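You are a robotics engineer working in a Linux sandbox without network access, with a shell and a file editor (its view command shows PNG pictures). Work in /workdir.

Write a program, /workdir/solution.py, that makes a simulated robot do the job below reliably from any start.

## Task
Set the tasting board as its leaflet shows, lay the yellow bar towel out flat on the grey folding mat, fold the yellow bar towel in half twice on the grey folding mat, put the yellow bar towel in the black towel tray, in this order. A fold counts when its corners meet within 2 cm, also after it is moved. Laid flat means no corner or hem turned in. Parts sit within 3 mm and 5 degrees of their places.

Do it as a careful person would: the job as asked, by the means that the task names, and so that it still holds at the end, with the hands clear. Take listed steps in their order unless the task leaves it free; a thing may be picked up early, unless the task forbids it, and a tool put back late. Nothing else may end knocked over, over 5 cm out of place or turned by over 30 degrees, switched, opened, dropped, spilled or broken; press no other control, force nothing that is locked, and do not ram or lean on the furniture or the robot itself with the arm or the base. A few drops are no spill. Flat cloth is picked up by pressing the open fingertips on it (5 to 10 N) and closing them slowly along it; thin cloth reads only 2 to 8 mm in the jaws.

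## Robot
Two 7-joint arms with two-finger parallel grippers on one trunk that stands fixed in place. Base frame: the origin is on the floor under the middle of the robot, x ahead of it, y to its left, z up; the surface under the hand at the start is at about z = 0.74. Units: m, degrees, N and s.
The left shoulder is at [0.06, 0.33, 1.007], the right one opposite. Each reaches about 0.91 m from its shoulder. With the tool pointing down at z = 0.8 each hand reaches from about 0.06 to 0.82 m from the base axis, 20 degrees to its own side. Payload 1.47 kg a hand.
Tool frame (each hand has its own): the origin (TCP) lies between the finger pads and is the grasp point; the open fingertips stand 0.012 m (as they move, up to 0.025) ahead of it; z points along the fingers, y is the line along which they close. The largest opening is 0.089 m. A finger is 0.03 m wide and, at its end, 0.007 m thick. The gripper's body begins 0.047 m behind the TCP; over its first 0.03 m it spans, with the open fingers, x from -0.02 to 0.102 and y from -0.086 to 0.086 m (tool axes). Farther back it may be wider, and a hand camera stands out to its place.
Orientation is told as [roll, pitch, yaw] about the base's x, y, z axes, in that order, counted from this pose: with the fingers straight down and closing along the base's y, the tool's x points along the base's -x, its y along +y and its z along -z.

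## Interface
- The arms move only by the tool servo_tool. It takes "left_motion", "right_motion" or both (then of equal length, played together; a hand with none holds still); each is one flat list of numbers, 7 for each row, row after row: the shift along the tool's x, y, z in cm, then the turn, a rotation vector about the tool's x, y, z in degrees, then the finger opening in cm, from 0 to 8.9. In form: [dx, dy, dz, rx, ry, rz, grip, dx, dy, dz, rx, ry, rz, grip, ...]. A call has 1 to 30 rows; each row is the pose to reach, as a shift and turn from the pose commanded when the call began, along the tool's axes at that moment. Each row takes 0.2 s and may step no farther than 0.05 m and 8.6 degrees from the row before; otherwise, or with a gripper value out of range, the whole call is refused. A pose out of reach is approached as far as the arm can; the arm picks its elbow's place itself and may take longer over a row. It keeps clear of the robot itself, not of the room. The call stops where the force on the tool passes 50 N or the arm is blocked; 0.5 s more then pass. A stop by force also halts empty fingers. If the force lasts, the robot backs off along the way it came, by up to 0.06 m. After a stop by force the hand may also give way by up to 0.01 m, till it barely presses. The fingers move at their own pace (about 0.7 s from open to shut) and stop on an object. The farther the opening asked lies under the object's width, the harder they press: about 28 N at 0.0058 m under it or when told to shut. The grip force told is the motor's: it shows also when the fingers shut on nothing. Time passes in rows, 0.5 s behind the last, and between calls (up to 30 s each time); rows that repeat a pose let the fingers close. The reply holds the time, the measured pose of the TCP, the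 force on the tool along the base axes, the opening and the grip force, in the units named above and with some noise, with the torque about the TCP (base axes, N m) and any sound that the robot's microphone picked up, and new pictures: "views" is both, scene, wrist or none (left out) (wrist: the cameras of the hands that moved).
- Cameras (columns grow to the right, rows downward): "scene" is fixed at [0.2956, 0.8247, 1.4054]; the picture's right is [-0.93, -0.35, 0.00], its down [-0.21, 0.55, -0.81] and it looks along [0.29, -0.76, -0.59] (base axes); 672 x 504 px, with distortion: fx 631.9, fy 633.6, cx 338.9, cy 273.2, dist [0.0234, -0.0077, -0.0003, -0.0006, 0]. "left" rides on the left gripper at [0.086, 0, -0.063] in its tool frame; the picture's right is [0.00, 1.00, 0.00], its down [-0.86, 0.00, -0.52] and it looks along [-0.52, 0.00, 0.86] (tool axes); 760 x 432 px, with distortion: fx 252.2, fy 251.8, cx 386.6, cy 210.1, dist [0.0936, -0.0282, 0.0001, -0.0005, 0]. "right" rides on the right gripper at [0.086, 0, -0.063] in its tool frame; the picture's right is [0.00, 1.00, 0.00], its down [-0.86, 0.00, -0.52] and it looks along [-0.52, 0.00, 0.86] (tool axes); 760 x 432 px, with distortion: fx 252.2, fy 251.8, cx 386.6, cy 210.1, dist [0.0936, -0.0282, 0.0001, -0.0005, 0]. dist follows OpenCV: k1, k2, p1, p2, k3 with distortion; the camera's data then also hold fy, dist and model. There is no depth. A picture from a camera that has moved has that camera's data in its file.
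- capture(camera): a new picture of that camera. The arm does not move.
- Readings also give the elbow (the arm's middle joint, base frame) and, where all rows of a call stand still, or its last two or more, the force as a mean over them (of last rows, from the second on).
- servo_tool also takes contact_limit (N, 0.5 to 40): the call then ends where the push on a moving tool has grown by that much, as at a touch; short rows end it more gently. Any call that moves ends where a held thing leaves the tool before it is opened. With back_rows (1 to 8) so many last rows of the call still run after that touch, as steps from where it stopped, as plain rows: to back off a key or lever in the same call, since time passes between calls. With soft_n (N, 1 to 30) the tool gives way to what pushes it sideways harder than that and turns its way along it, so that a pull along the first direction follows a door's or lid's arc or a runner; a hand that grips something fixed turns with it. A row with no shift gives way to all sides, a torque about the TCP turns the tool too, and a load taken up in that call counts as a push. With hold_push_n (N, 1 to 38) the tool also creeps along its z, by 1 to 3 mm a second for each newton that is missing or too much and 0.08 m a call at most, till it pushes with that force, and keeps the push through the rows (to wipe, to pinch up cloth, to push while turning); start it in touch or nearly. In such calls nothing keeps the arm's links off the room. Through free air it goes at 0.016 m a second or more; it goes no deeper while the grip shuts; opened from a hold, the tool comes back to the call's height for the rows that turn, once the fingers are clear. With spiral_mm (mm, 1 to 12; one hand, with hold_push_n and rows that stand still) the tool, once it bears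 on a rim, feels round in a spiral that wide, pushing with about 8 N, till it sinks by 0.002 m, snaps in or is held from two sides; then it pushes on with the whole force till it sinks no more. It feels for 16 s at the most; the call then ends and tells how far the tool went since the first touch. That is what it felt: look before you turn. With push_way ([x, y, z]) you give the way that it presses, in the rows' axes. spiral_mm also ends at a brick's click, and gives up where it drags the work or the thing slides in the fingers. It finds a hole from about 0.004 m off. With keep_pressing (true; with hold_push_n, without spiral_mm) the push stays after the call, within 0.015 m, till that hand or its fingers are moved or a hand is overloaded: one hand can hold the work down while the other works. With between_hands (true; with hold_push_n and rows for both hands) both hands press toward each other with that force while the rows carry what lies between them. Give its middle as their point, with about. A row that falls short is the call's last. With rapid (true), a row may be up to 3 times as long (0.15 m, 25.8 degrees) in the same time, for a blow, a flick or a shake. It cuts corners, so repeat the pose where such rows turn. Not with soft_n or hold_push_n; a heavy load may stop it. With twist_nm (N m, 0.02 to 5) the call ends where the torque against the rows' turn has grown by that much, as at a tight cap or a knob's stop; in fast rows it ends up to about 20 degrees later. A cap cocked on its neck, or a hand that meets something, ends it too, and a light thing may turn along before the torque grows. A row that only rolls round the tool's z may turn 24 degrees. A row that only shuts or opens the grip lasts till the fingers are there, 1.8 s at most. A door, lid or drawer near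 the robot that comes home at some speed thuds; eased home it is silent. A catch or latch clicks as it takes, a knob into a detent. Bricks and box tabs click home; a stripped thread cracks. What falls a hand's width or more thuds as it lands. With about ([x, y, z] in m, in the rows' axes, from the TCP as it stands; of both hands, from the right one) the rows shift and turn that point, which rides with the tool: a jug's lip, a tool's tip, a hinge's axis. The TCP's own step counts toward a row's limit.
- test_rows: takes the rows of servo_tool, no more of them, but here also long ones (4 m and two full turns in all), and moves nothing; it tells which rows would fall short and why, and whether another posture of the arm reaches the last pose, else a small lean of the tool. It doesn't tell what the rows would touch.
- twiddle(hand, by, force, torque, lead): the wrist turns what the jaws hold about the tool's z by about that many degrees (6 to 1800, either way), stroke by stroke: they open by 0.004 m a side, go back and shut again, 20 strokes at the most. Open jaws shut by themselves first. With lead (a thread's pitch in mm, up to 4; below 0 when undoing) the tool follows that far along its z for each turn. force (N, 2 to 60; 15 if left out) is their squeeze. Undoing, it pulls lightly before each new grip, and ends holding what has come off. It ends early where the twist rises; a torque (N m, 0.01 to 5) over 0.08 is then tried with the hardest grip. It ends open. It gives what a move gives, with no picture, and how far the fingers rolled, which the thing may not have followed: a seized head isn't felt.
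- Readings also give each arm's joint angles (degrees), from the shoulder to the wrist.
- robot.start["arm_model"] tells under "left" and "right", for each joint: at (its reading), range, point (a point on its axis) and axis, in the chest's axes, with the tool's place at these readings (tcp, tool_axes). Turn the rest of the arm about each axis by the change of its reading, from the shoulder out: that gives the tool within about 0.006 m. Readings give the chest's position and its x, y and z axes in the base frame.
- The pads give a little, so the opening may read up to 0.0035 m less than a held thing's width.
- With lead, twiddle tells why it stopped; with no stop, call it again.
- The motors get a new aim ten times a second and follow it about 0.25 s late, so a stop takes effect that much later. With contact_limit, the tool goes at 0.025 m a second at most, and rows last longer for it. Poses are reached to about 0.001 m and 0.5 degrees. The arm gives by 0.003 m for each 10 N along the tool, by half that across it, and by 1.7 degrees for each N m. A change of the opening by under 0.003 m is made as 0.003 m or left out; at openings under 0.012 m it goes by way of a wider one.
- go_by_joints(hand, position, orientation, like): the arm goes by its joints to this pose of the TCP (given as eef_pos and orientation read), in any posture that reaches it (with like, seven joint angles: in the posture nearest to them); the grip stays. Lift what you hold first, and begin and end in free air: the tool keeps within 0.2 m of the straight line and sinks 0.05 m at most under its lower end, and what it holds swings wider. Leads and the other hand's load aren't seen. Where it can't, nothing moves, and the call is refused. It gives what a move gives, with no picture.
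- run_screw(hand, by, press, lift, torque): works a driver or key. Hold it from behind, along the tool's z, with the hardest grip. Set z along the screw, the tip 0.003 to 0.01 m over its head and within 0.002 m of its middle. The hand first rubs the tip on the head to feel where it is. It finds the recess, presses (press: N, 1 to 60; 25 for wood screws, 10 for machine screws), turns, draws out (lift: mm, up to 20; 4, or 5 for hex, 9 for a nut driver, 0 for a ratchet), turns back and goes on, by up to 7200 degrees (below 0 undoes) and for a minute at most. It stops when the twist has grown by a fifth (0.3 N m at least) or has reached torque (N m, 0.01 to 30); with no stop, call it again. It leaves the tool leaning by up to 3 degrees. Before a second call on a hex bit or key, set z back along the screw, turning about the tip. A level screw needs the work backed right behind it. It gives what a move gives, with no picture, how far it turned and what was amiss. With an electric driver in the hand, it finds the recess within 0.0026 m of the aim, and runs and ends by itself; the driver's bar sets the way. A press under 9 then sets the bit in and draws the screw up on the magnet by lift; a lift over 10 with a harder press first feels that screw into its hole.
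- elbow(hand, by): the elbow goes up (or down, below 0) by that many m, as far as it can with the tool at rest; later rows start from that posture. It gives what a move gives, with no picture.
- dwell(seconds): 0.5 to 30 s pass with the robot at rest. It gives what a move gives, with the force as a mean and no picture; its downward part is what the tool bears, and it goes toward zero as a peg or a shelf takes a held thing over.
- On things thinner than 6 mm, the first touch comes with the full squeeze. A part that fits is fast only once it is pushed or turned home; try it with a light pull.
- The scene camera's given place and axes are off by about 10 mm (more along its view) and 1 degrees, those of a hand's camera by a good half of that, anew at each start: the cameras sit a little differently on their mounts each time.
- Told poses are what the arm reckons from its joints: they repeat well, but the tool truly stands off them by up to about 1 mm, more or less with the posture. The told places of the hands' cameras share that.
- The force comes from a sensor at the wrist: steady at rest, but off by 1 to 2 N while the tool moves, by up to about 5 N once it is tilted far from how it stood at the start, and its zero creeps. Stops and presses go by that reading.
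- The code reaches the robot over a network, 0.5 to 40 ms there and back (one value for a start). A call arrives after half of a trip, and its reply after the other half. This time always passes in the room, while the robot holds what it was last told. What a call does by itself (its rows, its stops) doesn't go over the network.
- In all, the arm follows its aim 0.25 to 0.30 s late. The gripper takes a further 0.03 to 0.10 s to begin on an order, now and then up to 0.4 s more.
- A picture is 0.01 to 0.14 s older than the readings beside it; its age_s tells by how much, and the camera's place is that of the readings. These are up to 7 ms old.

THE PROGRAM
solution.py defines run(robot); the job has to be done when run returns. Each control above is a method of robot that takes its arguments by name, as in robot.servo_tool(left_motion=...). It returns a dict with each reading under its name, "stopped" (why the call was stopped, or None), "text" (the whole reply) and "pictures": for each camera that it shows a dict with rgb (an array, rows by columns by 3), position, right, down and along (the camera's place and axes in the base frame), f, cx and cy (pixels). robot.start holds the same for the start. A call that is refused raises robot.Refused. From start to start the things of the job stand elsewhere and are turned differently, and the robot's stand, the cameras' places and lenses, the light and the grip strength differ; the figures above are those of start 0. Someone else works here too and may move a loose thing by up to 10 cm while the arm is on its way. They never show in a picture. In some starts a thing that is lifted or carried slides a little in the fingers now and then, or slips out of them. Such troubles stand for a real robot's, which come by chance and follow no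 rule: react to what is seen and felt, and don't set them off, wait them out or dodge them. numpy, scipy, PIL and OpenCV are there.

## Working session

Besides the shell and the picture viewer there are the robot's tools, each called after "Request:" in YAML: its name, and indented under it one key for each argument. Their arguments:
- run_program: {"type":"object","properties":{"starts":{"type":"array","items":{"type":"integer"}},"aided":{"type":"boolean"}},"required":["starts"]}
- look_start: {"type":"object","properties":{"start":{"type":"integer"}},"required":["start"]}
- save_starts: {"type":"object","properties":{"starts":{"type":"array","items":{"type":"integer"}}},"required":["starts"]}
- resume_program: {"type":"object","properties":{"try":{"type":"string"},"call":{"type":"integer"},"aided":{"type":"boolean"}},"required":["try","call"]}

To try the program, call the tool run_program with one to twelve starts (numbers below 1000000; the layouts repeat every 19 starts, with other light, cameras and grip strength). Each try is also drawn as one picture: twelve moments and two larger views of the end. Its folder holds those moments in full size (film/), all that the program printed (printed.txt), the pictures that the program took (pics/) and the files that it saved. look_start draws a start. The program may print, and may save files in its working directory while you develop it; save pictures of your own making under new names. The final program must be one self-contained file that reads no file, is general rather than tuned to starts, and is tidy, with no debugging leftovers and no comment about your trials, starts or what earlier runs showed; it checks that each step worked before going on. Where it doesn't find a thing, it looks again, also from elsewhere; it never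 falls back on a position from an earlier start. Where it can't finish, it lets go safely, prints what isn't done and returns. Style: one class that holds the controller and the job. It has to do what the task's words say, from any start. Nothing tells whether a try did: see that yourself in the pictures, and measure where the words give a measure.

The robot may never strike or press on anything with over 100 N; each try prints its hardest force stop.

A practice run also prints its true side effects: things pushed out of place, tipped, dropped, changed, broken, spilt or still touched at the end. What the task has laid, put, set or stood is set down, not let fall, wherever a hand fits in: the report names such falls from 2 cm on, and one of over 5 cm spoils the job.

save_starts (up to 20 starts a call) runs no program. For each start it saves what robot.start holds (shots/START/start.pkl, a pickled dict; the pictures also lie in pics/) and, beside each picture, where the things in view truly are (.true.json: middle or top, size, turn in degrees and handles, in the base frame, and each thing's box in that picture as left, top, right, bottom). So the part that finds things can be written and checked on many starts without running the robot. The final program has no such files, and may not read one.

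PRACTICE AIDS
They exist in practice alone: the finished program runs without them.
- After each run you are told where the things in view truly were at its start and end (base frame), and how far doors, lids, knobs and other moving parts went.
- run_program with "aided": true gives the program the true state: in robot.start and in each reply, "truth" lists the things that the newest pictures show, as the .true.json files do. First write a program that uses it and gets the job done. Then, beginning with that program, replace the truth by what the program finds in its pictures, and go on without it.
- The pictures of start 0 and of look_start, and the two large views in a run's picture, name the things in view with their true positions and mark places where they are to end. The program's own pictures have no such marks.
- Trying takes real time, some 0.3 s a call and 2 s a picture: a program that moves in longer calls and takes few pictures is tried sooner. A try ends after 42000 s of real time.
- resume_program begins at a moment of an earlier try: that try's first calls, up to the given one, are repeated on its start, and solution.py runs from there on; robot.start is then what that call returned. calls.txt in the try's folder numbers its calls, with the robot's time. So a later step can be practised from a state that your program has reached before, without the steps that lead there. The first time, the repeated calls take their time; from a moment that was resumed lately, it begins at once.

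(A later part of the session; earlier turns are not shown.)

```bash
cd /workdir && cat src/70_fold.py src/90_run.py; cat dev/x.py; cat tmp/x.sh tmp/mk.sh
```

```text
    # ------------------------------------------------------------------ folding and stowing

    def fold_lengthwise(self, chart):
        """Lift the towel's long middle line at both ends, and draw the hanging halves down together."""
        def station(hand, back, up):
            return aim((FOLD_X + 0.01 + back, self.towel_place()[1] + SIDE[hand] * gap / 2), 0.766 + up, 90 * SIDE[hand])

        corners = self.quad(chart)
        ends = {LEFT: corners[:2], RIGHT: corners[2:]}
        middles = {hand: (one['tip'] + other['tip']) / 2 for hand, (one, other) in ends.items()}
        way = heading(middles[LEFT] - middles[RIGHT])

        def spots():
            return {hand: (middles[hand] - 0.022 * SIDE[hand] * unit(way), way - 90 + 90 * SIDE[hand]) for hand in HANDS}

        self.hover(spots(), OPEN)
        for hand in HANDS:
            close = self.see_close(hand)
            middles[hand] = np.mean([self.end(close, corner, BREADTH / 2) for corner in ends[hand]], 0)
        self.note('middles', middles)
        if self.gather(spots(), 0.05, 6) < 0.0016:
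            self.release(dict.fromkeys(HANDS))
            raise Mishap('the middle of the towel is missed')
        gap = norm(self.told[LEFT][:2] - self.told[RIGHT][:2])
        self.sweep({hand: [self.shifted(hand, up=0.12), station(hand, 0.22, 0.146)] for hand in HANDS}, pace=0.02, rest=3)
        slope = (0.21, 0.136), (0.11, 0.09), (0.025, 0.03), (0, 0.005)
        self.sweep({hand: [station(hand, *knot) for knot in slope] for hand in HANDS}, pace=0.02, rest=1)
        self.release(dict.fromkeys(HANDS), 0.03)

    def squared(self, chart, corner, reach=None):
        """A corner of the folded towel, made exact from its edges. With reach, so much of the fold gives its heading."""
        fold = self.edge(chart, beside(corner, 0.05, 0, 0)[:2], corner['short'])
        turn = 0
        if reach:
            turn = wrap(heading(self.edge(chart, beside(corner, reach, 0, 0)[:2], corner['short']) - fold) - corner['long'])
        long, short = corner['long'] + turn, corner['long'] + turn + 90 * np.sign(wrap(corner['short'] - corner['long']))
        hem = self.edge(chart, beside(corner, 0, 0.06, 0)[:2], long)
        return {'tip': fold + (hem - fold) @ unit(long) * unit(long), 'long': long, 'short': short}

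    def lift_end(self, corner):
        """Pinch the fold near a corner with the left hand, and raise it so that the hems hang down beside the fingers.

        One fingertip pins the cloth, and the other sweeps the fold up to it. Returns the corner as it was found.
        """
        def fingers(width, up):
            return tipped(beside(corner, 0.017, 0.022 - width / 2, 0.0075 + up), yaw, -30 * unit(corner['long']), width)

        span = 0.034
        easy = easy_yaw(LEFT, corner['tip'])
        yaw = easy + wrap(corner['long'] + 180 - easy)
        for _ in range(3):
            if not self.travel({**REST, LEFT: fingers(span, 0.08)}, grip=span):
                raise Mishap('a hand does not reach the towel')
            corner = self.squared(self.see_close(LEFT, 0.004), corner)
            self.go(LEFT, fingers(span, 0.025))
            self.feel(LEFT, fingers(span, -0.02), 2)
            up = self.told[LEFT][2] - fingers(span, 0)[2]
            widths = span, span, *np.linspace(span, 0.013, 5), 0, 0, 0
            self.play({LEFT: [(fingers(width, up), width) for width in widths]}, hold_push_n=6)
            self.go(LEFT, self.shifted(LEFT, up=0.008), rest=1)
            self.note('lifter', up * 1000, self.width(LEFT) * 1000)
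            if self.width(LEFT) > 0.0013:
                self.go(LEFT, *(tipped(beside(corner, *point), yaw, -lean * unit(corner['long']))
                                for *point, lean in ((0.04, 0.045, 0.06, 30), (0.055, 0.06, 0.155, 40))), pace=0.012, rest=2)
                return corner
            self.play({LEFT: [(fingers(width, up), width) for width in widths[:1:-1]]})
            self.go(LEFT, self.shifted(LEFT, up=0.06), pace=0.02)
        raise Mishap('the fold of the towel is missed')

    def take_end(self, corner):
        """Take an end of the halved towel by its faces with the right hand, while the left one holds it up."""
        def fingers(depth, up):
            return clasping(RIGHT, beside(corner, 0.025, 0.06, up) + depth * inward, inward, vec(0, 0, 1))

        corner = self.lift_end(corner)
        inward = vec(*unit(corner['long'] + wrap(corner['short'] - corner['long']) / 3), 0)
        self.travel({RIGHT: fingers(-0.04, 0.165)}, grip=0.06)
        self.reading = self.robot.elbow(hand=RIGHT, by=0.3)
        self.go(RIGHT, fingers(-0.04, 0.125), rest=2)
        self.go(RIGHT, fingers(0.018, 0.125), pace=0.012, rest=2)
        self.look(RIGHT)
        widths = 0.05, 0.04, 0.035, 0.03, 0.026, 0.023, 0.02, 0.02
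        comb = np.linspace((0.018, 0.125), (0.015, 0.095), len(widths))
        self.play({RIGHT: [(fingers(*point), width) for point, width in zip(comb, widths)]})
        self.work_fingers({RIGHT: None}, (0.02, 0.013, 0, 0, 0))
        self.note('clasp', self.width(RIGHT) * 1000)
        if not self.holds(RIGHT):
            raise Mishap('the hems of the towel are missed')
        self.work_fingers({LEFT: None}, (0, 0.013, 0.025, 0.03))
        back = unit(corner['long'])
        self.go(LEFT, self.shifted(LEFT, 0.02 * back, 0.025), self.shifted(LEFT, 0.09 * back, 0.1), pace=0.02)
        self.travel({LEFT: REST[LEFT]})
        self.reading = self.robot.elbow(hand=LEFT, by=0.3)
        return opposite(corner)

    def lay_end(self, corner):
        """Draw the hanging hems down till the folded corner lies at its place, and stroke them over flat."""
        slope = (0.176, 0.18, -15), (0.116, 0.13, -15), (0.066, 0.08, 7.5), (0.022, 0.04, 30)
        self.sweep({RIGHT: [hanging(corner, CLASP[0] + along, up, swing) for along, up, swing in slope]},
                   pace=0.015, rest=2)
        down = hanging(corner, CLASP[0] - 0.002, 0.02, 30)
        if not self.sweep({RIGHT: [down]}, pace=0.008, rest=2):
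            raise Mishap('the towel has slipped out')
        out, way = vec(*-unit(corner['long']), 0), matrix(down)[:3, 1]
        way *= np.sign(way @ out)
        stroke = (0, 0), (0.013, 0.01), (0.02, 0.02), (0.02, 0.03), (0.02, 0.04), (0.02, 0.05)
        self.play({RIGHT: [(down + (*out * shift - way * width / 2, 0, 0, 0), width) for width, shift in stroke]})
        self.go(RIGHT, self.shifted(RIGHT, 0.02 * out[:2], 0.08), pace=0.015)
        self.go(RIGHT, self.shifted(RIGHT, up=0.1))
        self.untangle(RIGHT, -180)

    def fold_across(self, chart):
        """Take the right end of the halved towel, draw the left one clear of the board, and lay them together."""
        _, goal, _, corner = self.quad(chart)
        corner = self.take_end(self.squared(chart, corner, 0.3))
        draw = max(goal['tip'][1] - min(self.board_end() - 0.14, self.mat[1, 3] + 0.08), 0.03)
        way = (0.05, 0.12, 30), (0.02, 0.16, 15), (0.155 - draw, 0.19, 15)
        if not self.sweep({RIGHT: [hanging(corner, *knot) for knot in way]}, pace=0.015, rest=2):
            raise Mishap('the towel has slipped out')
        near = goal['tip'] - draw * unit(corner['long'])
        self.travel({LEFT: aim(near + (-0.1, 0), 0.93, 180, (25, 0))}, grip=OPEN)
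        close = self.see_close(LEFT, 0.008)
        goal = {**goal, 'tip': self.tip(close, near, diagonal(goal), 0.07)}
        hem = [self.edge(close, beside(goal, 0, across, 0)[:2], goal['long']) for across in (0.02, 0.11)]
        short = heading(hem[1] - hem[0])
        self.note('goal', goal['tip'] * 1000, short)
        goal = {'tip': beside(goal, -0.005, 0.002, 0)[:2], 'long': short + 90, 'short': short}
        self.travel({LEFT: REST[LEFT]})
        self.lay_end(goal)

    def take_hems(self, hem, way, thick):
        """Pin the folded towel with one left fingertip, and sweep its four hems up to it with the other.

        The hand is rolled so that the sweeping fingertip is on the table when the other is that much over it.
        """
        def fingers(width, up):
            roll = np.degrees(np.arcsin(thick / (max(width, 0.013) + 0.007)))
            ahead, down = width / 2 * unit(roll)
            point = vec(*hem + (ahead - NIP) * unit(way), TABLE + thick + up - down)
            return tipped(point, way + 90, stretching(LEFT, hem) - roll * unit(way), width)

        span = NIP + 0.01
        if not self.travel({**REST, LEFT: fingers(span, 0.08)}, grip=span):
            raise Mishap('a hand does not reach the towel')
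        hem = self.edge(self.see_close(LEFT, 0.008), hem, way + 180)
        self.go(LEFT, fingers(span, 0.025))
        self.feel(LEFT, fingers(span, -0.02), 2)
        up = self.told[LEFT][2] - fingers(span, 0)[2]
        widths = span, span, *np.linspace(span, 0.013, 6), 0, 0, 0
        self.play({LEFT: [(fingers(width, up), width) for width in widths]}, hold_push_n=6)
        self.go(LEFT, self.shifted(LEFT, up=0.004), rest=1)
        self.note('hems', hem * 1000, way, thick, up * 1000, self.width(LEFT) * 1000)
        if not 0.003 < self.width(LEFT) < 0.007:
            self.play({LEFT: [(fingers(width, up + 0.003), width) for width in widths[:-8:-1]]})
            self.go(LEFT, self.shifted(LEFT, up=0.06), pace=0.02)
            raise Mishap('not all layers of the towel are caught')

    def tow(self, way, knots):
        """Draw the folded towel by its hems through (x, y, height) knots, and let go. Returns its heading then.

        It stays flat, since its halves would slide apart if they hung. The hand turns as the towel trails it.
        """
        tool, lean = matrix(self.told[LEFT]), self.told[LEFT][4:]
        knots = np.array([tool[:3, 3] + tool[:3, 2] * tip_length(0) - (0, 0, TABLE), *knots])
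        marks = np.r_[0, np.cumsum(norm(np.diff(knots, axis=0), axis=1))]
        tail, poses = knots[0, :2] - TRAIL * unit(way), []
        for mark in np.linspace(0, marks[-1], int(marks[-1] / 0.005) + 2)[1:]:
            *xy, up = (np.interp(mark, marks, values) for values in knots.T)
            way += wrap(heading(xy - tail) - way)
            tail = xy - TRAIL * unit(way)
            poses.append(tipped(vec(*xy, TABLE + up), way + 90, stretching(LEFT, xy) + lean * ramp(mark, 0.05, 0)))
        self.sweep({LEFT: poses}, pace=0.012, rest=2)
        self.note('towed', way, self.width(LEFT) * 1000)
        self.release({LEFT: way}, 0.032)
        return way

    def in_tray(self, chart):
        inside = carry(np.linalg.inv(self.tray), np.c_[chart['rim'], np.zeros(len(chart['rim']))])[:, :2]
        self.note('in tray', inside.min(0) * 1000, inside.max(0) * 1000)
        return (abs(inside) < (0.1, 0.135)).all()

    def stow(self, chart):
        """Draw the folded towel round behind the board and over the rim into the tray."""
        def lane(along):
            return self.tray[:2, 3] + along * unit(90 + wrap(heading(self.tray[:2, 1]) - 90, 180))

        way = 90
        for thick in (0.007, 0.006, 0.008, 0.007, 0.0055):
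            middle, size, turn = cv2.minAreaRect(chart['rim'].astype(np.float32))
            way += wrap(turn + 90 * (size[1] > size[0]) - way, 180)
            hem = middle + max(size) / 2 * unit(way) + self.ASIDE * unit(way - 90)
            self.see_tray([self.look_down(LEFT, self.tray[:2, 3])])
            knots = [(*lane(along), up) for along, up in (
                (-0.23, 0.03), (-0.17, 0.06), (-0.1, 0.06), (-0.02, 0.03), (0.07, 0.02), (0.083, 0.016))
                     if lane(along)[1] > hem[1] + 0.02]
            if hem[0] < lane(-0.23)[0] - 0.08:
                knots.insert(0, (lane(-0.23)[0] - 0.07, min(hem[1] + 0.02, self.board_end() - 0.11), 0.02))
            try:
                self.take_hems(hem, way, thick)
                way = self.tow(way, knots)
                hem = self.told[LEFT][:2]
            except Mishap as error:
                self.note('mishap', error)
            chart = self.see_towel(hem - 0.08 * unit(way), 0.012)
            if self.in_tray(chart):
                return
        raise RuntimeError('the towel is not in the tray')

    ASIDE = 0.0

    def prepare(self):
        self.make_room()
        for shift in (0, 0.1, -0.1):
            if self.see_tray([self.look_down(LEFT, self.mat[:2, 3] + (0.25, 0.45 + shift))]):
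                break
        self.calibrate_right()

    def do_towel(self):
        chart = self.lay_out()
        self.fold_lengthwise(chart)
        chart = self.see_towel(vec(FOLD_X + 0.07, self.towel_place()[1]), 0.006)
        self.note('FOLD1', self.misfit(chart, BREADTH / 2, LENGTH) * 1000)
        self.fold_across(chart)
        chart = self.see_towel(vec(FOLD_X + 0.07, self.mat[1, 3] - 0.05), 0.01)
        self.note('FOLD2', self.misfit(chart, BREADTH / 2, LENGTH / 2) * 1000)
        self.stow(chart)
        self.travel(REST)

    def run(self):
        try:
            self.travel({RIGHT: REST[RIGHT]})
            self.set_board()
            self.prepare()
            self.do_towel()
        except RuntimeError as error:
            print('Not done:', error)


def run(robot):
    Job(robot).run()
# helpers for aided experiments
KNOWN={}
def T(tag='',cam='scene'):
    out=j.robot.r.capture(camera=cam); j.robot.save('capture',{'camera':cam},out)
    for t in out['truth']: KNOWN[t['name']]=t
    t=KNOWN['yellow bar towel']; c=np.array(t['own_corners'])
    d=[norm(c[a]-c[b]) for a,b in ((0,1),(3,2),(0,3),(1,2),(0,2),(1,3))]
    log('#%d %s'%(j.robot.n-1,tag),str(np.round(c*1000).astype(int).tolist()).replace(' ',''),'top',int(t['top_z']*1000),'open',t['lies_open'],'d',*[int(x*1000) for x in d],'w %.1f %.1f'%(j.width(LEFT)*1000,j.width(RIGHT)*1000))
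    return c
import glob,os
def pick(first,options):
    "the option for this run, by the number of run folders"
    n=max(int(os.path.basename(d)[:3]) for d in glob.glob('/workdir/runs/[0-9]*'))
    if not os.path.basename(os.getcwd()).startswith('%03d'%n): n+=1
    P=options[(n-first)%len(options)]; log('P',n,P); return P
import pickle
def restore(run,idx):
    "take over what the job knew at a capture of an earlier try"
    j.__dict__.update(pickle.load(open('/workdir/runs/%s/rec/state_%04d.pkl'%(run,idx),'rb')))
START=int(os.getcwd().split('start')[-1]) if 'start' in os.getcwd() else 0
def quick():
    "to the flat towel, without setting the board"
    j.travel({RIGHT: REST[RIGHT]}); j.survey([]); Job.set_board=lambda s:s.survey([]); j.prepare()
    return j.lay_out()

def D(tag):
    "corner offsets from their mean"
    out=j.robot.r.capture(camera='scene'); j.robot.save('capture',{'camera':'scene'},out)
    for t in out['truth']: KNOWN[t['name']]=t
    c=np.array(KNOWN['yellow bar towel']['own_corners']); m=c.mean(0); m[2]=c[:,2].min()
    log('#%d %s'%(j.robot.n-1,tag),np.round(m*1000).astype(int),str(np.round((c-m)*1000).astype(int).tolist()).replace(' ',''),'max',int(norm(c[:,None]-c,axis=2).max()*1000),'w %.1f %.1f'%(j.width(LEFT)*1000,j.width(RIGHT)*1000))
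def try_pinch(hand,corner,depth=.022,lean=30,thick=0,rise=0,force=6,h=.004,gap=.012):
    span,(cos,sin)=depth+gap,unit(lean); easy=easy_yaw(hand,corner['tip']); yaw=easy+wrap(corner['long']+180-easy)
    def fingers(width,up):
        roll=np.degrees(np.arcsin(thick/(max(width,.013)+.007)))-rise*ramp(width,depth+.001,depth-.009)
        pin=beside(corner,0.03-0.015*cos,depth,0.015*sin+thick+up)
        pose=tipped(pin,yaw,roll*unit(corner['short'])-lean*unit(corner['long']),width); way=matrix(pose)[:3,1]
        return pose-(*way*np.sign(way[:2]@unit(corner['short']))*width/2,0,0,0)
    j.travel({hand:fingers(span,.08)},clear=.8,grip=span)
    old=corner['tip']
    corner={**corner,'tip':j.edge(j.see_close(hand,h),beside(corner,.03,0,0)[:2],corner['short'])-.03*unit(corner['long'])}
    j.go(hand,fingers(span,.025)); j.feel(hand,fingers(span,-.02),2); up=j.told[hand][2]-fingers(span,0)[2]
    widths=span,span,*np.linspace(span,.013,int((span-.013)/.0031)+1),.013,0,0,0
    j.play({hand:[(fingers(w,up),w) for w in widths]},hold_push_n=force)
    j.go(hand,j.shifted(hand,.004*unit(corner['short']),up=.02),rest=1); w=j.width(hand); j.look(hand)
    log('#%d pinch'%(j.robot.n-1),'edge %.0f'%(corner['tip'][0]*1000),'d',depth,'rise',rise,'up %.1f'%(up*1000),'W %.1f'%(w*1000))
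    j.go(hand,j.shifted(hand,-.02*unit(corner['short']),up=-.015),pace=.01)
    j.work_fingers({hand:corner['short']+180},(0,.013,.025,.04,.04)); j.go(hand,j.shifted(hand,up=.05),pace=.02)
    return corner
def true_lowest(s,views,plies):
    out=s.robot.r.capture(camera='scene'); s.robot.save('capture',{'camera':'scene'},out)
    c=np.array([t for t in out['truth'] if 'own_corners' in t and 'towel' in t['name']][0]['own_corners'])
    k=np.argsort(norm(c[:,:2]-s.told[views[0]['camera']][:2],axis=1))[:plies]
    return c[k].mean(0)
def crease_of(chart):
    q=j.quad(chart); a,b=q[2]['tip'],q[3]['tip']; along=heading(b-a)
    return {'tip':(a+b)/2,'long':along,'short':along-90}
def nip(hand,fold,depth,lean=30,thick=.006,force=6,gap=.012,h=.012,at=.005):
    span,(cos,sin)=depth+gap,unit(lean)
    def fingers(width,up):
        yaw=easy_yaw(hand,fold['tip'])+wrap(fold['long']-easy_yaw(hand,fold['tip']))
        roll=np.degrees(np.arcsin(thick/(max(width,.013)+.007)))
        pin=beside(fold,at*(lean>0)-0.015*cos*(lean>0),depth,0.015*sin+thick+up)
        pose=tipped(pin,yaw,roll*unit(fold['short'])-lean*unit(fold['long']),width); way=matrix(pose)[:3,1]
        return pose-(*way*np.sign(way[:2]@unit(fold['short']))*width/2,0,0,0)
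    if not j.travel({**REST,hand:fingers(span,.08)},grip=span): log('no reach')
    close=j.see_close(hand,h); old=fold['tip']
    fold={**fold,'tip':j.edge(close,fold['tip'],fold['short'])}
    j.go(hand,fingers(span,.03)); j.feel(hand,fingers(span,-.02),2); up=j.told[hand][2]-fingers(span,0)[2]
    j.look(hand)
    widths=span,span,*np.linspace(span,.013,int(span/.006)),0,0,0
    j.play({hand:[(fingers(w,up),w) for w in widths]},hold_push_n=force)
    j.go(hand,j.shifted(hand,up=.008),rest=1)
    log('nip d',depth,'lean',lean,'edge',(fold['tip']*1000).round(),'moved %.0f'%((fold['tip']-old)@unit(fold['short'])*1000),'up %.1f'%(up*1000),'W %.1f'%(j.width(hand)*1000))
    return fold
def held(hand,fold,back,up,lean=30,swing=0):
    "fingertips that far back from the crease's place toward the hems"
    yaw=easy_yaw(hand,fold['tip'])+wrap(fold['long']-easy_yaw(hand,fold['tip']))
    return tipped(beside(fold,-.008*(lean>0),back,up+.015*unit(lean)[1]),yaw,swing*unit(fold['short'])-lean*unit(fold['long']))
def hang(hand,fold,lean=30,top=.25):
    j.sweep({hand:[held(hand,fold,*k,lean) for k in ((.04,.05),(.11,.16),(.16,.22),(.17,top))]},pace=.015,rest=3)
    D('hang')
def draw_down(hand,fold,floor=0,lean=30,swing=0,end=.012,start=.27):
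    slope=(start,.235),(.21,.205),(.16,.172),(.1,.118),(.05,.06),(.03,.025),(.018,end)
    j.sweep({hand:[held(hand,fold,b,floor+u,lean,swing*ramp(u,.15,.03)) for b,u in slope]},pace=.015,rest=2)
    D('down')
    down=j.told[hand].copy(); way=matrix(down)[:3,1]; way*=-np.sign(way[:2]@unit(fold['short']))
    j.play({hand:[(down+(*way*w/2,0,0,0),w) for w in (0,.013,.022,.03,.03,.03)]})
    j.go(hand,j.shifted(hand,up=.08),pace=.015)
    D('laid')

def crease_at(chart,ahead):
    "the crease's middle; ahead is roughly the heading from hems to crease"
    (cx,cy),size,turn=cv2.minAreaRect(chart['rim'].astype(np.float32))
    turn+=90*(size[1]>size[0]); way=ahead+wrap(turn-ahead,180)
    return {'tip':vec(cx,cy)+max(size)/2*unit(way),'way':way}
def nip2(hand,fold,yaw,lean,depth=.024,thick=.006,force=6,gap=.012,h=.012):
    "lean: fingers lean that far toward the camera's side"
    span,(cos,sin)=depth+gap,unit(lean)
    side=unit(yaw+180)
    def fingers(width,up):
        back=-unit(fold['way'])
        roll=np.degrees(np.arcsin(thick/(max(width,.013)+.007)))
        pin=vec(*fold['tip']+depth*back,TABLE+.015*sin+thick+up)
        pose=tipped(pin,yaw,roll*back+lean*side,width); way=matrix(pose)[:3,1]
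        return pose-(*way*np.sign(way[:2]@back)*width/2,0,0,0)
    if not j.travel({**REST,hand:fingers(span,.08)},grip=span): log('no reach')
    close=j.see_close(hand,h); old=fold['tip']
    fold={**fold,'tip':j.edge(close,fold['tip'],fold['way']+180)}
    j.go(hand,fingers(span,.03)); j.feel(hand,fingers(span,-.02),2); up=j.told[hand][2]-fingers(span,0)[2]
    widths=span,span,*np.linspace(span,.013,int(span/.006)),0,0,0
    j.play({hand:[(fingers(w,up),w) for w in widths]},hold_push_n=force)
    j.go(hand,j.shifted(hand,up=.006),rest=1)
    log('nip d',depth,'lean',lean,'edge',(fold['tip']*1000).round(),round(fold['way']),'moved %.0f'%((fold['tip']-old)@unit(fold['way'])*1000),'up %.1f'%(up*1000),'W %.1f'%(j.width(hand)*1000))
    return fold['way']
def tow(hand,way,knots,pace=.012,trail=.135):
    "knots: x, y, rise of the fingertips"
    start=j.told[hand].copy(); tool=matrix(start); tip=tool[:3,3]+tool[:3,2]*tip_length(0)
    knots=np.array([(*tip[:2],0),*knots]); marks=np.r_[0,np.cumsum(norm(np.diff(knots[:,:2],axis=0),axis=1))]
    pts=np.stack([np.interp(np.arange(0,marks[-1]+.005,.005),marks,k) for k in knots.T],1)
    pts=ndimage.gaussian_filter1d(np.r_[2*pts[0]-pts[20:0:-1],pts,2*pts[-1]-pts[-2:-22:-1]],4,axis=0)[20:-20]
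    tail=tip[:2]-trail*unit(way); turn=0; poses=[]
    for x,y,up in pts[1:]:
        turn+=wrap(heading((x,y)-tail)-way-turn); tail=(x,y)-trail*unit(way+turn)
        poses.append(tipped(vec(x,y,tip[2]+up),start[3]+turn,norm(start[4:])*unit(heading(start[4:])+turn)))
    j.sweep({hand:poses},pace=pace,rest=2)
    return way+turn
def unnip(hand,way):
    down=j.told[hand].copy(); y=matrix(down)[:3,1]; y*=np.sign(y[:2]@unit(way))
    j.play({hand:[(down+(*y*w/2,0,0,0),w) for w in (0,.013,.022,.03,.036,.036)]})
    j.go(hand,j.shifted(hand,up=.08),pace=.015)
def needed(hand,xy):
    "the lean that gives the reach for a place"
    out=vec(*xy[:2])-SHOULDER[hand]
    return unit(heading(out))*np.interp(norm(out),(.66,.705,.785,.83,.865),(0,4,20,32,44))
def pleat(hand,fold,depth=.02,span=.045,force=8,h=.012):
    yaw=easy_yaw(hand,fold['tip'])+wrap(fold['way']+180-easy_yaw(hand,fold['tip']))
    lean=norm(needed(hand,fold['tip']))*1.2
    def fingers(width,up):
        return tipped(vec(*fold['tip']-(depth-.015*unit(lean)[0]*ramp(lean,0,10))*unit(fold['way']),TABLE+.015*unit(lean)[1]+up),yaw,lean*unit(fold['way']),width)
    if not j.travel({**REST,hand:fingers(span,.08)},grip=span): log('no reach')
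    close=j.see_close(hand,h); old=fold['tip']
    fold={**fold,'tip':j.edge(close,fold['tip'],fold['way']+180)}
    j.go(hand,fingers(span,.04)); j.feel(hand,fingers(span,-.02),2); up=j.told[hand][2]-fingers(span,0)[2]
    widths=span,span,*np.linspace(span,.013,int(span/.006)),0,0,0
    j.play({hand:[(fingers(w,up),w) for w in widths]},hold_push_n=force)
    j.go(hand,j.shifted(hand,up=.006),rest=1)
    log('pleat d',depth,'lean',lean,'edge',(fold['tip']*1000).round(),round(fold['way']),'moved %.0f'%((fold['tip']-old)@unit(fold['way'])*1000),'up %.1f'%(up*1000),'W %.1f'%(j.width(hand)*1000))
    return fold['way']
def tow2(hand,way,knots,pace=.012,trail=.107,keep=0):
    "knots: x, y, height of the fingertips over the table"
    start=j.told[hand].copy(); tool=matrix(start); tip=tool[:3,3]+tool[:3,2]*tip_length(0)
    knots=np.array([(*tip[:2],tip[2]-TABLE),*knots]); marks=np.r_[0,np.cumsum(norm(np.diff(knots[:,:2],axis=0),axis=1))]
    pts=np.stack([np.interp(np.linspace(0,marks[-1],int(marks[-1]/.005)),marks,k) for k in knots.T],1)
    tail=tip[:2]-trail*unit(way); turn=0; poses=[]
    for i,(x,y,up) in enumerate(pts[1:]):
        turn+=wrap(heading((x,y)-tail)-way-turn); tail=(x,y)-trail*unit(way+turn)
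        lean=start[4:]+ramp(i,0,10)*(needed(hand,(x,y))-start[4:])
        poses.append(tipped(vec(x,y,TABLE+up),start[3]+turn,lean))
    j.sweep({hand:poses},pace=pace,rest=2)
    return way+turn
def E(tag,way):
    "corner offsets along and to the left of a heading"
    out=j.robot.r.capture(camera='scene'); j.robot.save('capture',{'camera':'scene'},out)
    for t in out['truth']: KNOWN[t['name']]=t
    c=np.array(KNOWN['yellow bar towel']['own_corners']); m=c.mean(0); r=(c-m)[:,:2]@np.c_[unit(way),unit(way+90)]
    tr=KNOWN.get('black towel tray',{}).get('centre',[0,0])
    log('#%d %s'%(j.robot.n-1,tag),np.round(m*1000).astype(int),'al',np.round(r[:,0]*1000).astype(int),'lat',np.round(r[:,1]*1000).astype(int),'max',int(norm(c[:,None]-c,axis=2).max()*1000),'w %.1f'%(j.width(LEFT)*1000),'F',j.reading['left_force'],'tray',tr[:2])
def scoop(hand,fold,yaw,roll,under,span=.035,lean=0,h=.012):
    back=-unit(fold['way']); side=unit(yaw+180)
    def fingers(width,depth,up):
        "the lower fingertip's outer edge that deep inside the crease"
        pose=tipped(vec(*fold['tip']+depth*back,TABLE+up+.015*unit(lean)[1]),yaw,roll*back+lean*side,width); way=matrix(pose)[:3,1]
        return pose+(*way*np.sign(way[:2]@back)*(width/2+.007),0,0,0)
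    if not j.travel({**REST,hand:fingers(span,-.02,.07)},grip=span): log('no reach')
    close=j.see_close(hand,h); old=fold['tip']
    fold={**fold,'tip':j.edge(close,fold['tip'],fold['way']+180)}
    j.go(hand,fingers(span,-.015,.012)); j.feel(hand,fingers(span,-.015,-.015),2); up=j.told[hand][2]-fingers(span,0,0)[2]
    j.go(hand,fingers(span,-.015,up+.001),fingers(span,under,up+.001),pace=.005,rest=1); j.look(hand)
    widths=*np.linspace(span,.013,6),0,0,0
    j.play({hand:[(fingers(w,under,up+.001),w) for w in widths]})
    j.go(hand,j.shifted(hand,up=.004),rest=1); j.look(hand)
    log('scoop',roll,under,'edge',(fold['tip']*1000).round(),'up %.1f'%(up*1000),'W %.1f'%(j.width(hand)*1000))
    return fold['way']
def tipof(hand):
    tool=matrix(j.told[hand]); return tool[:3,3]+tool[:3,2]*tip_length(0)
def at(hand,xy,way,ahead,up,roll,yaw):
    return tipped(vec(*xy+ahead*unit(way),TABLE+up),yaw,-roll*unit(way))
def hang2(hand,way,top=.26):
    xy=tipof(hand)[:2]; yaw=j.told[hand][3]
    j.sweep({hand:[at(hand,xy,way,*k,yaw) for k in ((-.01,.05,45),(-.07,.14,20),(-.14,.21,5),(-.16,top,0))]},pace=.015,rest=3)
    return xy
def land(hand,xy,way,yaw,floor=0,roll=40):
    slope=(-.25,.235,0),(-.19,.2,5),(-.14,.168,12),(-.08,.115,25),(-.03,.055,roll),(0,.018,roll)
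    j.sweep({hand:[at(hand,xy,way,a,floor+u,r,yaw) for a,u,r in slope]},pace=.015,rest=2)
def unscoop(hand,way):
    down=j.told[hand].copy(); y=matrix(down)[:3,1]; y*=-np.sign(y[:2]@unit(way))
    j.play({hand:[(down+(*y*w/2,0,0,0),w) for w in (0,.013,.022,.03,.03)]})
    j.go(hand,j.shifted(hand,.02*unit(way),.015),j.shifted(hand,.035*unit(way),.08),pace=.01)
def S(tag,way):
    "top half's offset from the bottom half, along and to the left of a heading; and within halves"
    out=j.robot.r.capture(camera='scene'); j.robot.save('capture',{'camera':'scene'},out)
    for t in out['truth']: KNOWN[t['name']]=t
    c=np.array(KNOWN['yellow bar towel']['own_corners']); m=c.mean(0); R=np.c_[unit(way),unit(way+90)]
    r=(c-m)[:,:2]@R*1000
    tr=KNOWN.get('black towel tray',{}).get('centre',[0,0])
    log('#%d S %s'%(j.robot.n-1,tag),np.round(m*1000).astype(int),'al',np.round(r[:,0]).astype(int),'lat',np.round(r[:,1]).astype(int),'z',np.round((c[:,2]-TABLE)*1000).astype(int),'max',int(norm(c[:,None]-c,axis=2).max()*1000),'w %.1f %.1f'%(j.width(LEFT)*1000,j.width(RIGHT)*1000),'F',np.round(j.reading['left_force'],1),'tray',tr[:2])
    return r
def folded():
    chart=quick(); log('LAID')
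    j.fold_lengthwise(chart)
    chart=j.see_towel(vec(FOLD_X+.07,j.towel_place()[1]),.006); j.note('FOLD1',j.misfit(chart,BREADTH/2,LENGTH)*1000)
    j.fold_across(chart)
    chart=j.see_towel(vec(FOLD_X+.07,j.mat[1,3]-.05),.01); j.note('FOLD2',j.misfit(chart,BREADTH/2,LENGTH/2)*1000)
    return chart
def logged_sweep():
    plain=Job.sweep
    def sweep(s,ways,**kw):
        (hand,poses),=ways.items()
        for k in range(0,len(poses),14):
            ok=plain(s,{hand:poses[k:k+14]},**{**kw,'rest':1}); S('tow',s.told[hand][3]-90)
        return ok
    Job.sweep=sweep
def hems(chart,ahead=90):
    return crease_at(chart,ahead)
def nip3(hand,fold,depth=.024,thick=.006,force=6,gap=.010,h=.008,aside=0):
    "upright pin and sweep; aside: to the left of the middle"
    span=depth+gap; yaw=easy_yaw(hand,fold['tip'])+wrap(fold['way']+90-easy_yaw(hand,fold['tip'])); back=-unit(fold['way'])
    fold={**fold,'tip':fold['tip']+aside*unit(fold['way']+90)}
    def fingers(width,up):
        roll=np.degrees(np.arcsin(thick/(max(width,.013)+.007)))
        pin=vec(*fold['tip']+depth*back,TABLE+thick+up)
        pose=tipped(pin,yaw,roll*back,width); way=matrix(pose)[:3,1]
        return pose-(*way*np.sign(way[:2]@back)*width/2,0,0,0)
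    if not j.travel({**REST,hand:fingers(span,.08)},grip=span): log('no reach')
    close=j.see_close(hand,h); old=fold['tip']
    fold={**fold,'tip':j.edge(close,fold['tip'],fold['way']+180)}
    j.go(hand,fingers(span,.025)); j.feel(hand,fingers(span,-.02),2); up=j.told[hand][2]-fingers(span,0)[2]
    widths=span,span,*np.linspace(span,.013,int(span/.006)),0,0,0
    j.play({hand:[(fingers(w,up),w) for w in widths]},hold_push_n=force)
    j.go(hand,j.shifted(hand,up=.008),rest=1); j.look(hand)
    log('#%d nip d'%(j.robot.n-1),depth,'thick',thick,'edge',(fold['tip']*1000).round(),round(fold['way']),'up %.1f'%(up*1000),'W %.1f'%(j.width(hand)*1000))
    return fold['way']
# x.sh < trial text : makes solution.py
cd /workdir; { printf "import sys; sys.path.insert(0,'/workdir/dev')\nimport dbg  # %s\nTEXT=r'''\n" "$(cat src/*.py dev/x.py | md5sum | cut -c1-8)"; cat; printf "'''\ndef run(robot): dbg.trial(robot,TEXT)\n"; } > solution.py
# stub that runs src/ with recording; the checksum tells versions apart
cd /workdir; cat src/*.py > /tmp/m.py; python tmp/lint.py || exit 1
printf "import sys; sys.path.insert(0,'/workdir/dev')\nimport dbg  # %s\ndef run(robot): dbg.launch(robot)\n" "$(md5sum < /tmp/m.py | cut -c1-8)" > solution.py
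```

```bash
cd /workdir && cat src/30_see.py; cat dev/dbg.py
```

```text
    # ------------------------------------------------------------------ pictures

    def look(self, camera):
        return self.view(self.robot.capture(camera=camera)['pictures'][camera], camera)

    def view(self, picture, camera):
        """A picture with its camera's data, colour maps and the hand that took it."""
        view = dict(picture, camera=camera, tool=self.tool(camera), width=self.width(camera))
        view['axes'] = np.array([picture['right'], picture['down'], picture['along']])
        view['image'] = cv2.GaussianBlur(picture['rgb'].astype(np.float32), (0, 0), 0.7)
        hue, sat, value = cv2.split(cv2.cvtColor(view['image'] / 255, cv2.COLOR_RGB2HSV))
        hue -= 8 * ramp(value, 0.92, 1) * (hue < 36)    # Glare turns orange toward yellow.
        for name, (middle, spread, least) in HUES.items():
            view[name] = ramp(abs(wrap(hue - middle)), 1.5 * spread, spread) * ramp(sat, least / 2, least)
        view['white'] = ramp(sat, 0.24, 0.12) * ramp(value, 0.2, 0.35)
        weakest = view['image'].min(2)
        view['pale'] = view['white'] * ramp(weakest / np.percentile(weakest, 99.8), 0.4, 0.9)
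        red, _, blue = cv2.split(view['image'])
        cool = (blue - red) / (blue + red + 30)
        view['blue'] = ramp(cool - np.percentile(cool, 90), -0.11, -0.05)
        view['dark'] = ramp(value / np.percentile(value, 70), 0.9, 0.4)
        slopes = [cv2.Sobel(view['image'], -1, *way) for way in ((1, 0), (0, 1))]
        view['edge'] = ramp(norm(np.dstack(slopes), axis=2) / 8, 3, 15)
        view['free'] = ~self.shadow(view, [(self.fingers(view['width']), view['tool'])])
        return view

    @staticmethod
    def fingers(width):
        tip = tip_length(width)
        return {'solids': [np.array([(x, side * (width / 2 + y), tip - back)
                                     for back, thick in ((0, 0.007), (0.04, 0.02), (0.075, 0.04))
                                     for x in (-0.015, 0.015) for y in (0, thick)]) for side in (1, -1)]}

    def project(self, view, points, mount=None):
        """Pixels of points of the base frame; mount is the camera's offset from its told place."""
        mount = self.mount[view['camera']] if mount is None else mount
        seen = (np.asarray(points) - view['position']) @ view['axes'].T - mount[3:]
        seen = seen @ cv2.Rodrigues(mount[:3])[0]
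        depth = np.maximum(seen[..., 2], 1e-3)
        x, y = seen[..., 0] / depth, seen[..., 1] / depth
        k1, k2, p1, p2, _ = view['dist']
        r2 = np.minimum(x * x + y * y, 3.2)
        gain = 1 + k1 * r2 + k2 * r2 * r2
        return np.stack([view['f'] * (x * gain + 2 * p1 * x * y + p2 * (r2 + 2 * x * x)) + view['cx'],
                         view['fy'] * (y * gain + p1 * (r2 + 2 * y * y) + 2 * p2 * x * y) + view['cy']], -1)

    @staticmethod
    def sample(image, pixels):
        pixels = np.atleast_2d(pixels).astype(np.float32)
        flat = pixels.ndim == 2
        values = cv2.remap(image.astype(np.float32, copy=False), pixels[None] if flat else pixels,
                           None, cv2.INTER_LINEAR)
        return values[0] if flat else values

    def shadow(self, view, things, margin=3):
        """Mask of the pixels that the given (shape, pose) pairs cover."""
        mask = np.zeros(view['rgb'].shape[:2], np.uint8)
        for shape, pose in things:
            for solid in shape['solids']:
                pixels = np.clip(self.project(view, carry(pose, solid)), -5000, 5000)
                cv2.fillConvexPoly(mask, cv2.convexHull(pixels.round().astype(np.int32)), 1)
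        return cv2.dilate(mask, np.ones((2 * margin + 1,) * 2, np.uint8)) > 0

    def outline(self, view, shape, pose):
        """Short pieces (start, end; own frame) of the edges that a shape shows in a view."""
        def pieces(line):
            counts = np.ceil(norm(np.diff(line, axis=0), axis=1) / shape['step'] + 1e-9).astype(int)
            marks = np.r_[0, np.cumsum(counts)]
            cuts = np.stack([np.interp(np.arange(marks[-1] + 1), marks, column) for column in line.T], 1)
            return np.stack([cuts[:-1], cuts[1:]], 1)

        def outside(edges, covers):
            for j in covers:
                corners = pixels[j][hulls[j]]
                sides = np.roll(corners, -1, 0) - corners
                offsets = self.project(view, carry(pose, edges.mean(1)))[:, None] - corners
                beyond = offsets[..., 0] * sides[:, 1] - offsets[..., 1] * sides[:, 0]
                edges = edges[(beyond > 0.3 * norm(sides, axis=1)).any(1)]
            return edges

        solids = shape['solids']
        pixels = [self.project(view, carry(pose, solid)).astype(np.float32) for solid in solids]
        hulls = [cv2.convexHull(corners, returnPoints=False).ravel() for corners in pixels]
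        every = range(len(solids))
        return np.concatenate(
            [outside(pieces(line), [j for j in every if solids[j][0, 2] >= line[0, 2]]) for line in shape['lines']]
            + [outside(pieces(solids[i][np.r_[hulls[i], hulls[i][0]]]), [j for j in every if j != i]) for i in every])

    def match(self, view, edges, free, reach, slide):
        """For each piece of edge the nearest edge in the picture: its pixel, normal and weight."""
        start, end = self.project(view, edges).transpose(1, 0, 2)
        middle, along = (start + end) / 2, end - start
        normal = along[:, ::-1] * (1, -1) / (norm(along, axis=1, keepdims=True) + 1e-9)
        shown = (self.sample(free, middle) > 0.99) & (norm(along, axis=1) > 0.5)
        shown &= ((middle > 4) & (middle < vec(*free.shape[::-1]) - 5)).all(1)
        if slide and shown.any():
            shifts = np.array(list(itertools.product(range(-slide, slide + 1), repeat=2)))
            spots = middle[shown] + shifts[:, None]
            step = self.sample(view['image'], spots + normal[shown]) - self.sample(view['image'], spots - normal[shown])
            middle = middle + shifts[np.minimum(norm(step, axis=-1), 40).mean(1).argmax()]
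        offsets = np.arange(-reach - 1, reach + 1.01, 0.5)
        profile = self.sample(view['image'], middle[:, None] + normal[:, None] * offsets[:, None])
        slope = norm(profile[:, 2:] - profile[:, :-2], axis=-1)
        before, here, after, offsets = slope[:, :-2], slope[:, 1:-1], slope[:, 2:], offsets[2:-2]
        peak = (here >= before) & (here >= after)
        best = np.arange(len(here)), (np.minimum(here, 30) * peak * np.exp(-(offsets / reach) ** 2)).argmax(1)
        bend = np.minimum(before[best] - 2 * here[best] + after[best], -1e-3)
        offset = offsets[best[1]] + 0.25 * (before[best] - after[best]) / bend * peak[best]
        weight = ramp(here[best], 3, 12) * peak[best]
        return (middle + normal * offset[:, None])[shown], normal[shown], weight[shown], shown

    def fit(self, views, shape, pose, slack, reaches=(4, 3, 2, 2, 1.5), slide=0, hiders=(), calibrate=False):
        """Move a shape till its edges lie on those in the views.

        slack tells how far it may go along and about its own axes (m, degrees). With calibrate, the
        camera's mount is fitted too. Returns the pose and the share of its edges that were found,
        counted in the direction that has fewest.
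        """
        def moved(x):
            step = np.eye(4)
            step[:3, :3], step[:3, 3] = cv2.Rodrigues(np.radians(x[3:6]))[0], x[:3]
            return pose @ step

        def misfit(x):
            return np.concatenate([((self.project(view, carry(moved(x), points), x[6:]) - found) * normal).sum(1)
                                   for view, points, found, normal, _ in matches])

        camera = views[0]['camera']
        frees = [view['free'] & ~self.shadow(view, hiders) for view in views]
        scale = np.r_[slack, np.full(6, 0.01 * calibrate)]
        loose = np.flatnonzero(scale)
        x = np.r_[np.zeros(6), self.mount[camera]]
        for stage, reach in enumerate(reaches):
            matches = []
            for view, free in zip(views, frees):
                edges = self.outline(view, shape, moved(x))
                *found, shown = self.match(view, carry(moved(x), edges), free, reach, slide * (stage == 0))
                matches.append((view, edges[shown].mean(1), *found))
            weight = np.concatenate([m[-1] for m in matches])
            if weight.sum() < 8:
                return pose, 0.0
            for turn in range(3):
                error = misfit(x)
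                trust = weight if slide and stage == turn == 0 else weight / (1 + (3 * error / reach) ** 2)
                slopes = np.stack([(misfit(x + 1e-3 * scale * (np.arange(12) == i)) - error) * 1e3 for i in loose], 1)
                x[loose] -= scale[loose] * np.linalg.solve(
                    slopes.T * trust @ slopes + np.eye(len(loose)),
                    slopes.T * trust @ error + x[loose] / scale[loose])
            self.mount[camera] = x[6:].copy()
        normals = np.concatenate([m[3] for m in matches])
        found = normals.T * (weight * ramp(abs(misfit(x)), 1.2, 0.6)) @ normals
        return moved(x), float(np.linalg.eigvals(np.linalg.solve(normals.T @ normals + np.eye(2), found)).real.min())

    def level(self, view, image, area, height, cell):
        """An image of a view as it falls on a level plane; rows go along x, columns along y."""
        xs, ys = (np.arange(low, high, cell) for low, high in area)
        grid = np.stack(np.broadcast_arrays(xs[:, None], ys[None], TABLE + height), -1)
        return self.sample(image, self.project(view, grid))

    def candidates(self, views, shape, colour, count):
        """The likeliest poses of a thing on the table, by the clues that all views share."""
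        area, cell = shape['area'], shape['cell']
        layers = []
        for clue, _, points in shape['clues']:
            seen, shown = (sum(self.level(view, image(view), area, points[0, 2], cell) for view in views)
                           for image in (lambda v: v[colour if clue == 'own' else clue] * v['free'],
                                         lambda v: v['free']))
            layers.append(seen / np.maximum(shown, min(3, len(views))))
        scores = []
        for turn in shape['turns']:
            score = 0
            for layer, (_, weight, points) in zip(layers, shape['clues']):
                cells = np.round(carry(frame((0, 0), turn), points)[:, :2] / cell).astype(int)
                half = abs(cells).max()
                kernel = np.zeros((2 * half + 1,) * 2, np.float32)
                np.add.at(kernel, tuple((cells + half).T), weight / len(points))
                score = score + cv2.filter2D(layer, -1, kernel)
            scores.append(score)
        best = np.max(scores, 0)
        peaks = np.argwhere((best == ndimage.maximum_filter(best, 11)) & (best > 0.1))
        peaks = sorted(map(tuple, peaks), key=lambda peak: -best[peak])[:count]
        return [(frame(np.array(area)[:, 0] + cell * vec(*peak),
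                       shape['turns'][np.argmax([score[peak] for score in scores])]), best[peak])
                for peak in peaks]


    def search(self, views, name, area):
        """Find a part in whatever pose it rests: a swarm of poses drifts toward those that suit its clues.

        Returns the pose and the share of its edges that were found.
        """
        def amount(clue, points):
            seen = sum(self.sample(layer, self.project(view, points)) for view, layer in zip(views, layers[clue]))
            return seen[..., 0] / np.maximum(seen[..., 1], 2)

        def rate(axes, feet):
            lowest = (np.vstack(shape['solids']) @ axes[:, 2].T + feet[:, 2]).min(0) - TABLE
            score = sum(weight * amount(clue, feet[:, None] + points @ axes.transpose(0, 2, 1)).mean(1)
                        for clue, weight, points in shape['body'])
            return score - 30 * np.maximum(abs(lowest - 0.01) - 0.011, 0) - 0.3 * (axes[:, 2, 2] < -0.8)

        def swarm(places):
            turns = Rotation.from_quat(self.dice.normal(size=(len(places), 4)))
            for spread in np.geomspace(1, 0.06, 14):
                kept = np.repeat(np.argsort(-rate(turns.as_matrix(), places - turns.apply(middle)))[:150], 8)
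                noise = self.dice.normal(0, spread, (len(kept), 6))
                noise[::8] = 0
                places, turns = places[kept] + 0.008 * noise[:, :3], turns[kept] * Rotation.from_rotvec(0.4 * noise[:, 3:])
            return places[0], turns[0]

        def settle(place, turn, slide=0):
            pose = np.eye(4)
            pose[:3, :3], pose[:3, 3] = turn.as_matrix(), place - turn.apply(middle)
            for slide in sorted({slide, 0}, reverse=True):
                pose, share = self.fit(views, {**shape, 'lines': []}, pose, slack, slide=slide, hiders=self.others(name))
            return rate(pose[None, :3, :3], pose[None, :3, 3])[0] * share, pose, share

        shape, colour, _ = PARTS[name]
        middle, slack = vec(0, 0, shape['height'] / 2), (0.003, 0.003, 0.003, 5, 5, 5 * (shape is SIGN))
        frees = [view['free'] & ~self.shadow(view, self.others(name), 0) for view in views]
        layers = {clue: [np.dstack([view[colour if clue == 'own' else clue] * free, free]) for view, free in zip(views, frees)]
                  for clue, _, _ in shape['body']}
        main = shape['body'][0][0]
        places = self.dice.uniform(*np.array([*area, (TABLE + 0.004, TABLE + 0.05)]).T, (300, 300, 3))
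        around = np.mean([amount(main, places + (*0.04 * unit(way), 0)) for way in range(0, 360, 90)], 0)
        places = places.reshape(-1, 3)[np.argsort((around - amount(main, places)).ravel())[:400]]
        found = []
        for _ in range(8):
            near = places[norm(places - places[0], axis=1) < 0.04]
            found.append(settle(*swarm(near[self.dice.integers(len(near), size=3000)])))
            places = places[np.argsort(norm(places - places[0], axis=1) < 0.015, kind='stable')]
        # The clues hardly tell which way a squat part lies; its edges do.
        xy = carry(max(found, key=lambda entry: entry[0])[1], middle)[:2]
        found += [settle(vec(*xy, TABLE + shape['width'] / 2), Rotation.from_euler('xz', (90, way), degrees=True), 7)
                  for way in range(0, 360, 24)]
        return max(found, key=lambda entry: entry[0])[1:]

    def find_flat(self, views, shape, least):
        """The pose of the mat or the tray, or None if less than that share of its edges shows."""
        for pose, _ in self.candidates(views, shape, None, 3):
            pose, share = self.fit(views, shape, pose, (0.01, 0.01, 0, 0, 0, 3), hiders=self.others())
            if share > least:
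                return pose
        return None

    def calibrate(self, views, shape, pose, slack):
        """Fit a camera's mount along with a shape, from several beginnings. Returns the pose and its share."""
        camera, fits = views[0]['camera'], []
        for first in (12, 5):
            self.mount[camera], moved = np.zeros(6), pose
            for slide in (first, 6, 3):
                moved, share = self.fit(views, shape, moved, slack, slide=slide, hiders=self.others(), calibrate=True)
                fits.append((moved, share, self.mount[camera]))
        pose, share, self.mount[camera] = max(fits, key=lambda fit: fit[1])
        self.note('calibrate', share, self.mount[camera] * 1000)
        return pose, share
"Records every call so that a try can be replayed offline."
import pickle, numpy as np, os, glob, traceback, time
np.set_printoptions(precision=3,suppress=True,linewidth=220)
def log(*a):
    with open('log.txt','a') as f: print(*[round(x,3) if isinstance(x,float) else x for x in a],file=f)
class Rec:
    def __init__(s,r):
        s.r=r; s.Refused=r.Refused; s.start=r.start; s.n=0; os.makedirs('rec',exist_ok=True); s.save('start',{},r.start)
    job=None
    def save(s,name,kw,out):
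        pickle.dump((name,kw,dict(out)),open('rec/%04d_%s.pkl'%(s.n,name),'wb'))
        if s.job and name=='capture': pickle.dump({k:v for k,v in s.job.__dict__.items() if k not in('robot','reading')},open('rec/state_%04d.pkl'%s.n,'wb'))
        s.n+=1
    def __getattr__(s,name):
        def f(**kw):
            out=getattr(s.r,name)(**kw); s.save(name,kw,out)
            if name=='capture':
                t=[t for t in out.get('truth') or [] if 'towel' in t['name'] and 'own_corners' in t]
                if t:
                    c=np.array(t[0]['own_corners']); d=[np.linalg.norm(c[a]-c[b]) for a,b in ((0,1),(3,2),(0,3),(1,2),(0,2),(1,3))]
                    t=[str(np.round(c*1000).astype(int).tolist()).replace(' ',''),'top',int(t[0]['top_z']*1000),'open',t[0]['lies_open'],'d',*[int(x*1000) for x in d]]
                log('#%d look'%(s.n-1),kw['camera'],*t)
            elif name=='servo_tool':
                ex=[l for l in out['text'].split('\n') if ':' not in l or len(l)>110]
                if ex and 'as much as was asked' not in ex[0] and 'contact_limit' not in kw: log('#%d !!'%(s.n-1),str(ex)[:300])
            elif name=='test_rows' and 'short' in out['text']: log('#%d test'%(s.n-1),out['text'].replace('\n',' ')[:400])
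            return out
        return f
def launch(robot,step=None):
    src=''.join(open(f).read() for f in sorted(glob.glob('/workdir/src/*.py'))); open('main.py','w').write(src)
    g={}; exec(compile(src,'main.py','exec'),g); g['Job'].note=lambda s,*a:log('  t%.0f'%s.reading['time_s'],*a); g['print']=lambda *a:(log('PRINT',*a),print(*a))
    try:
        r=Rec(robot); j=r.job=g['Job'](r)
        if step: step(j,g)
        else: j.run()
    except Exception as e: log(traceback.format_exc()); print('EXC',repr(e)[:100])
def trial(robot,text):
    "Run the text with src and dev/x.py in its namespace; j is the job."
    def step(j,g):
        g.update(j=j,log=log); exec(compile(open('/workdir/dev/x.py').read(),'x.py','exec'),g); exec(compile(text,'trial','exec'),g)
    launch(robot,step)
```

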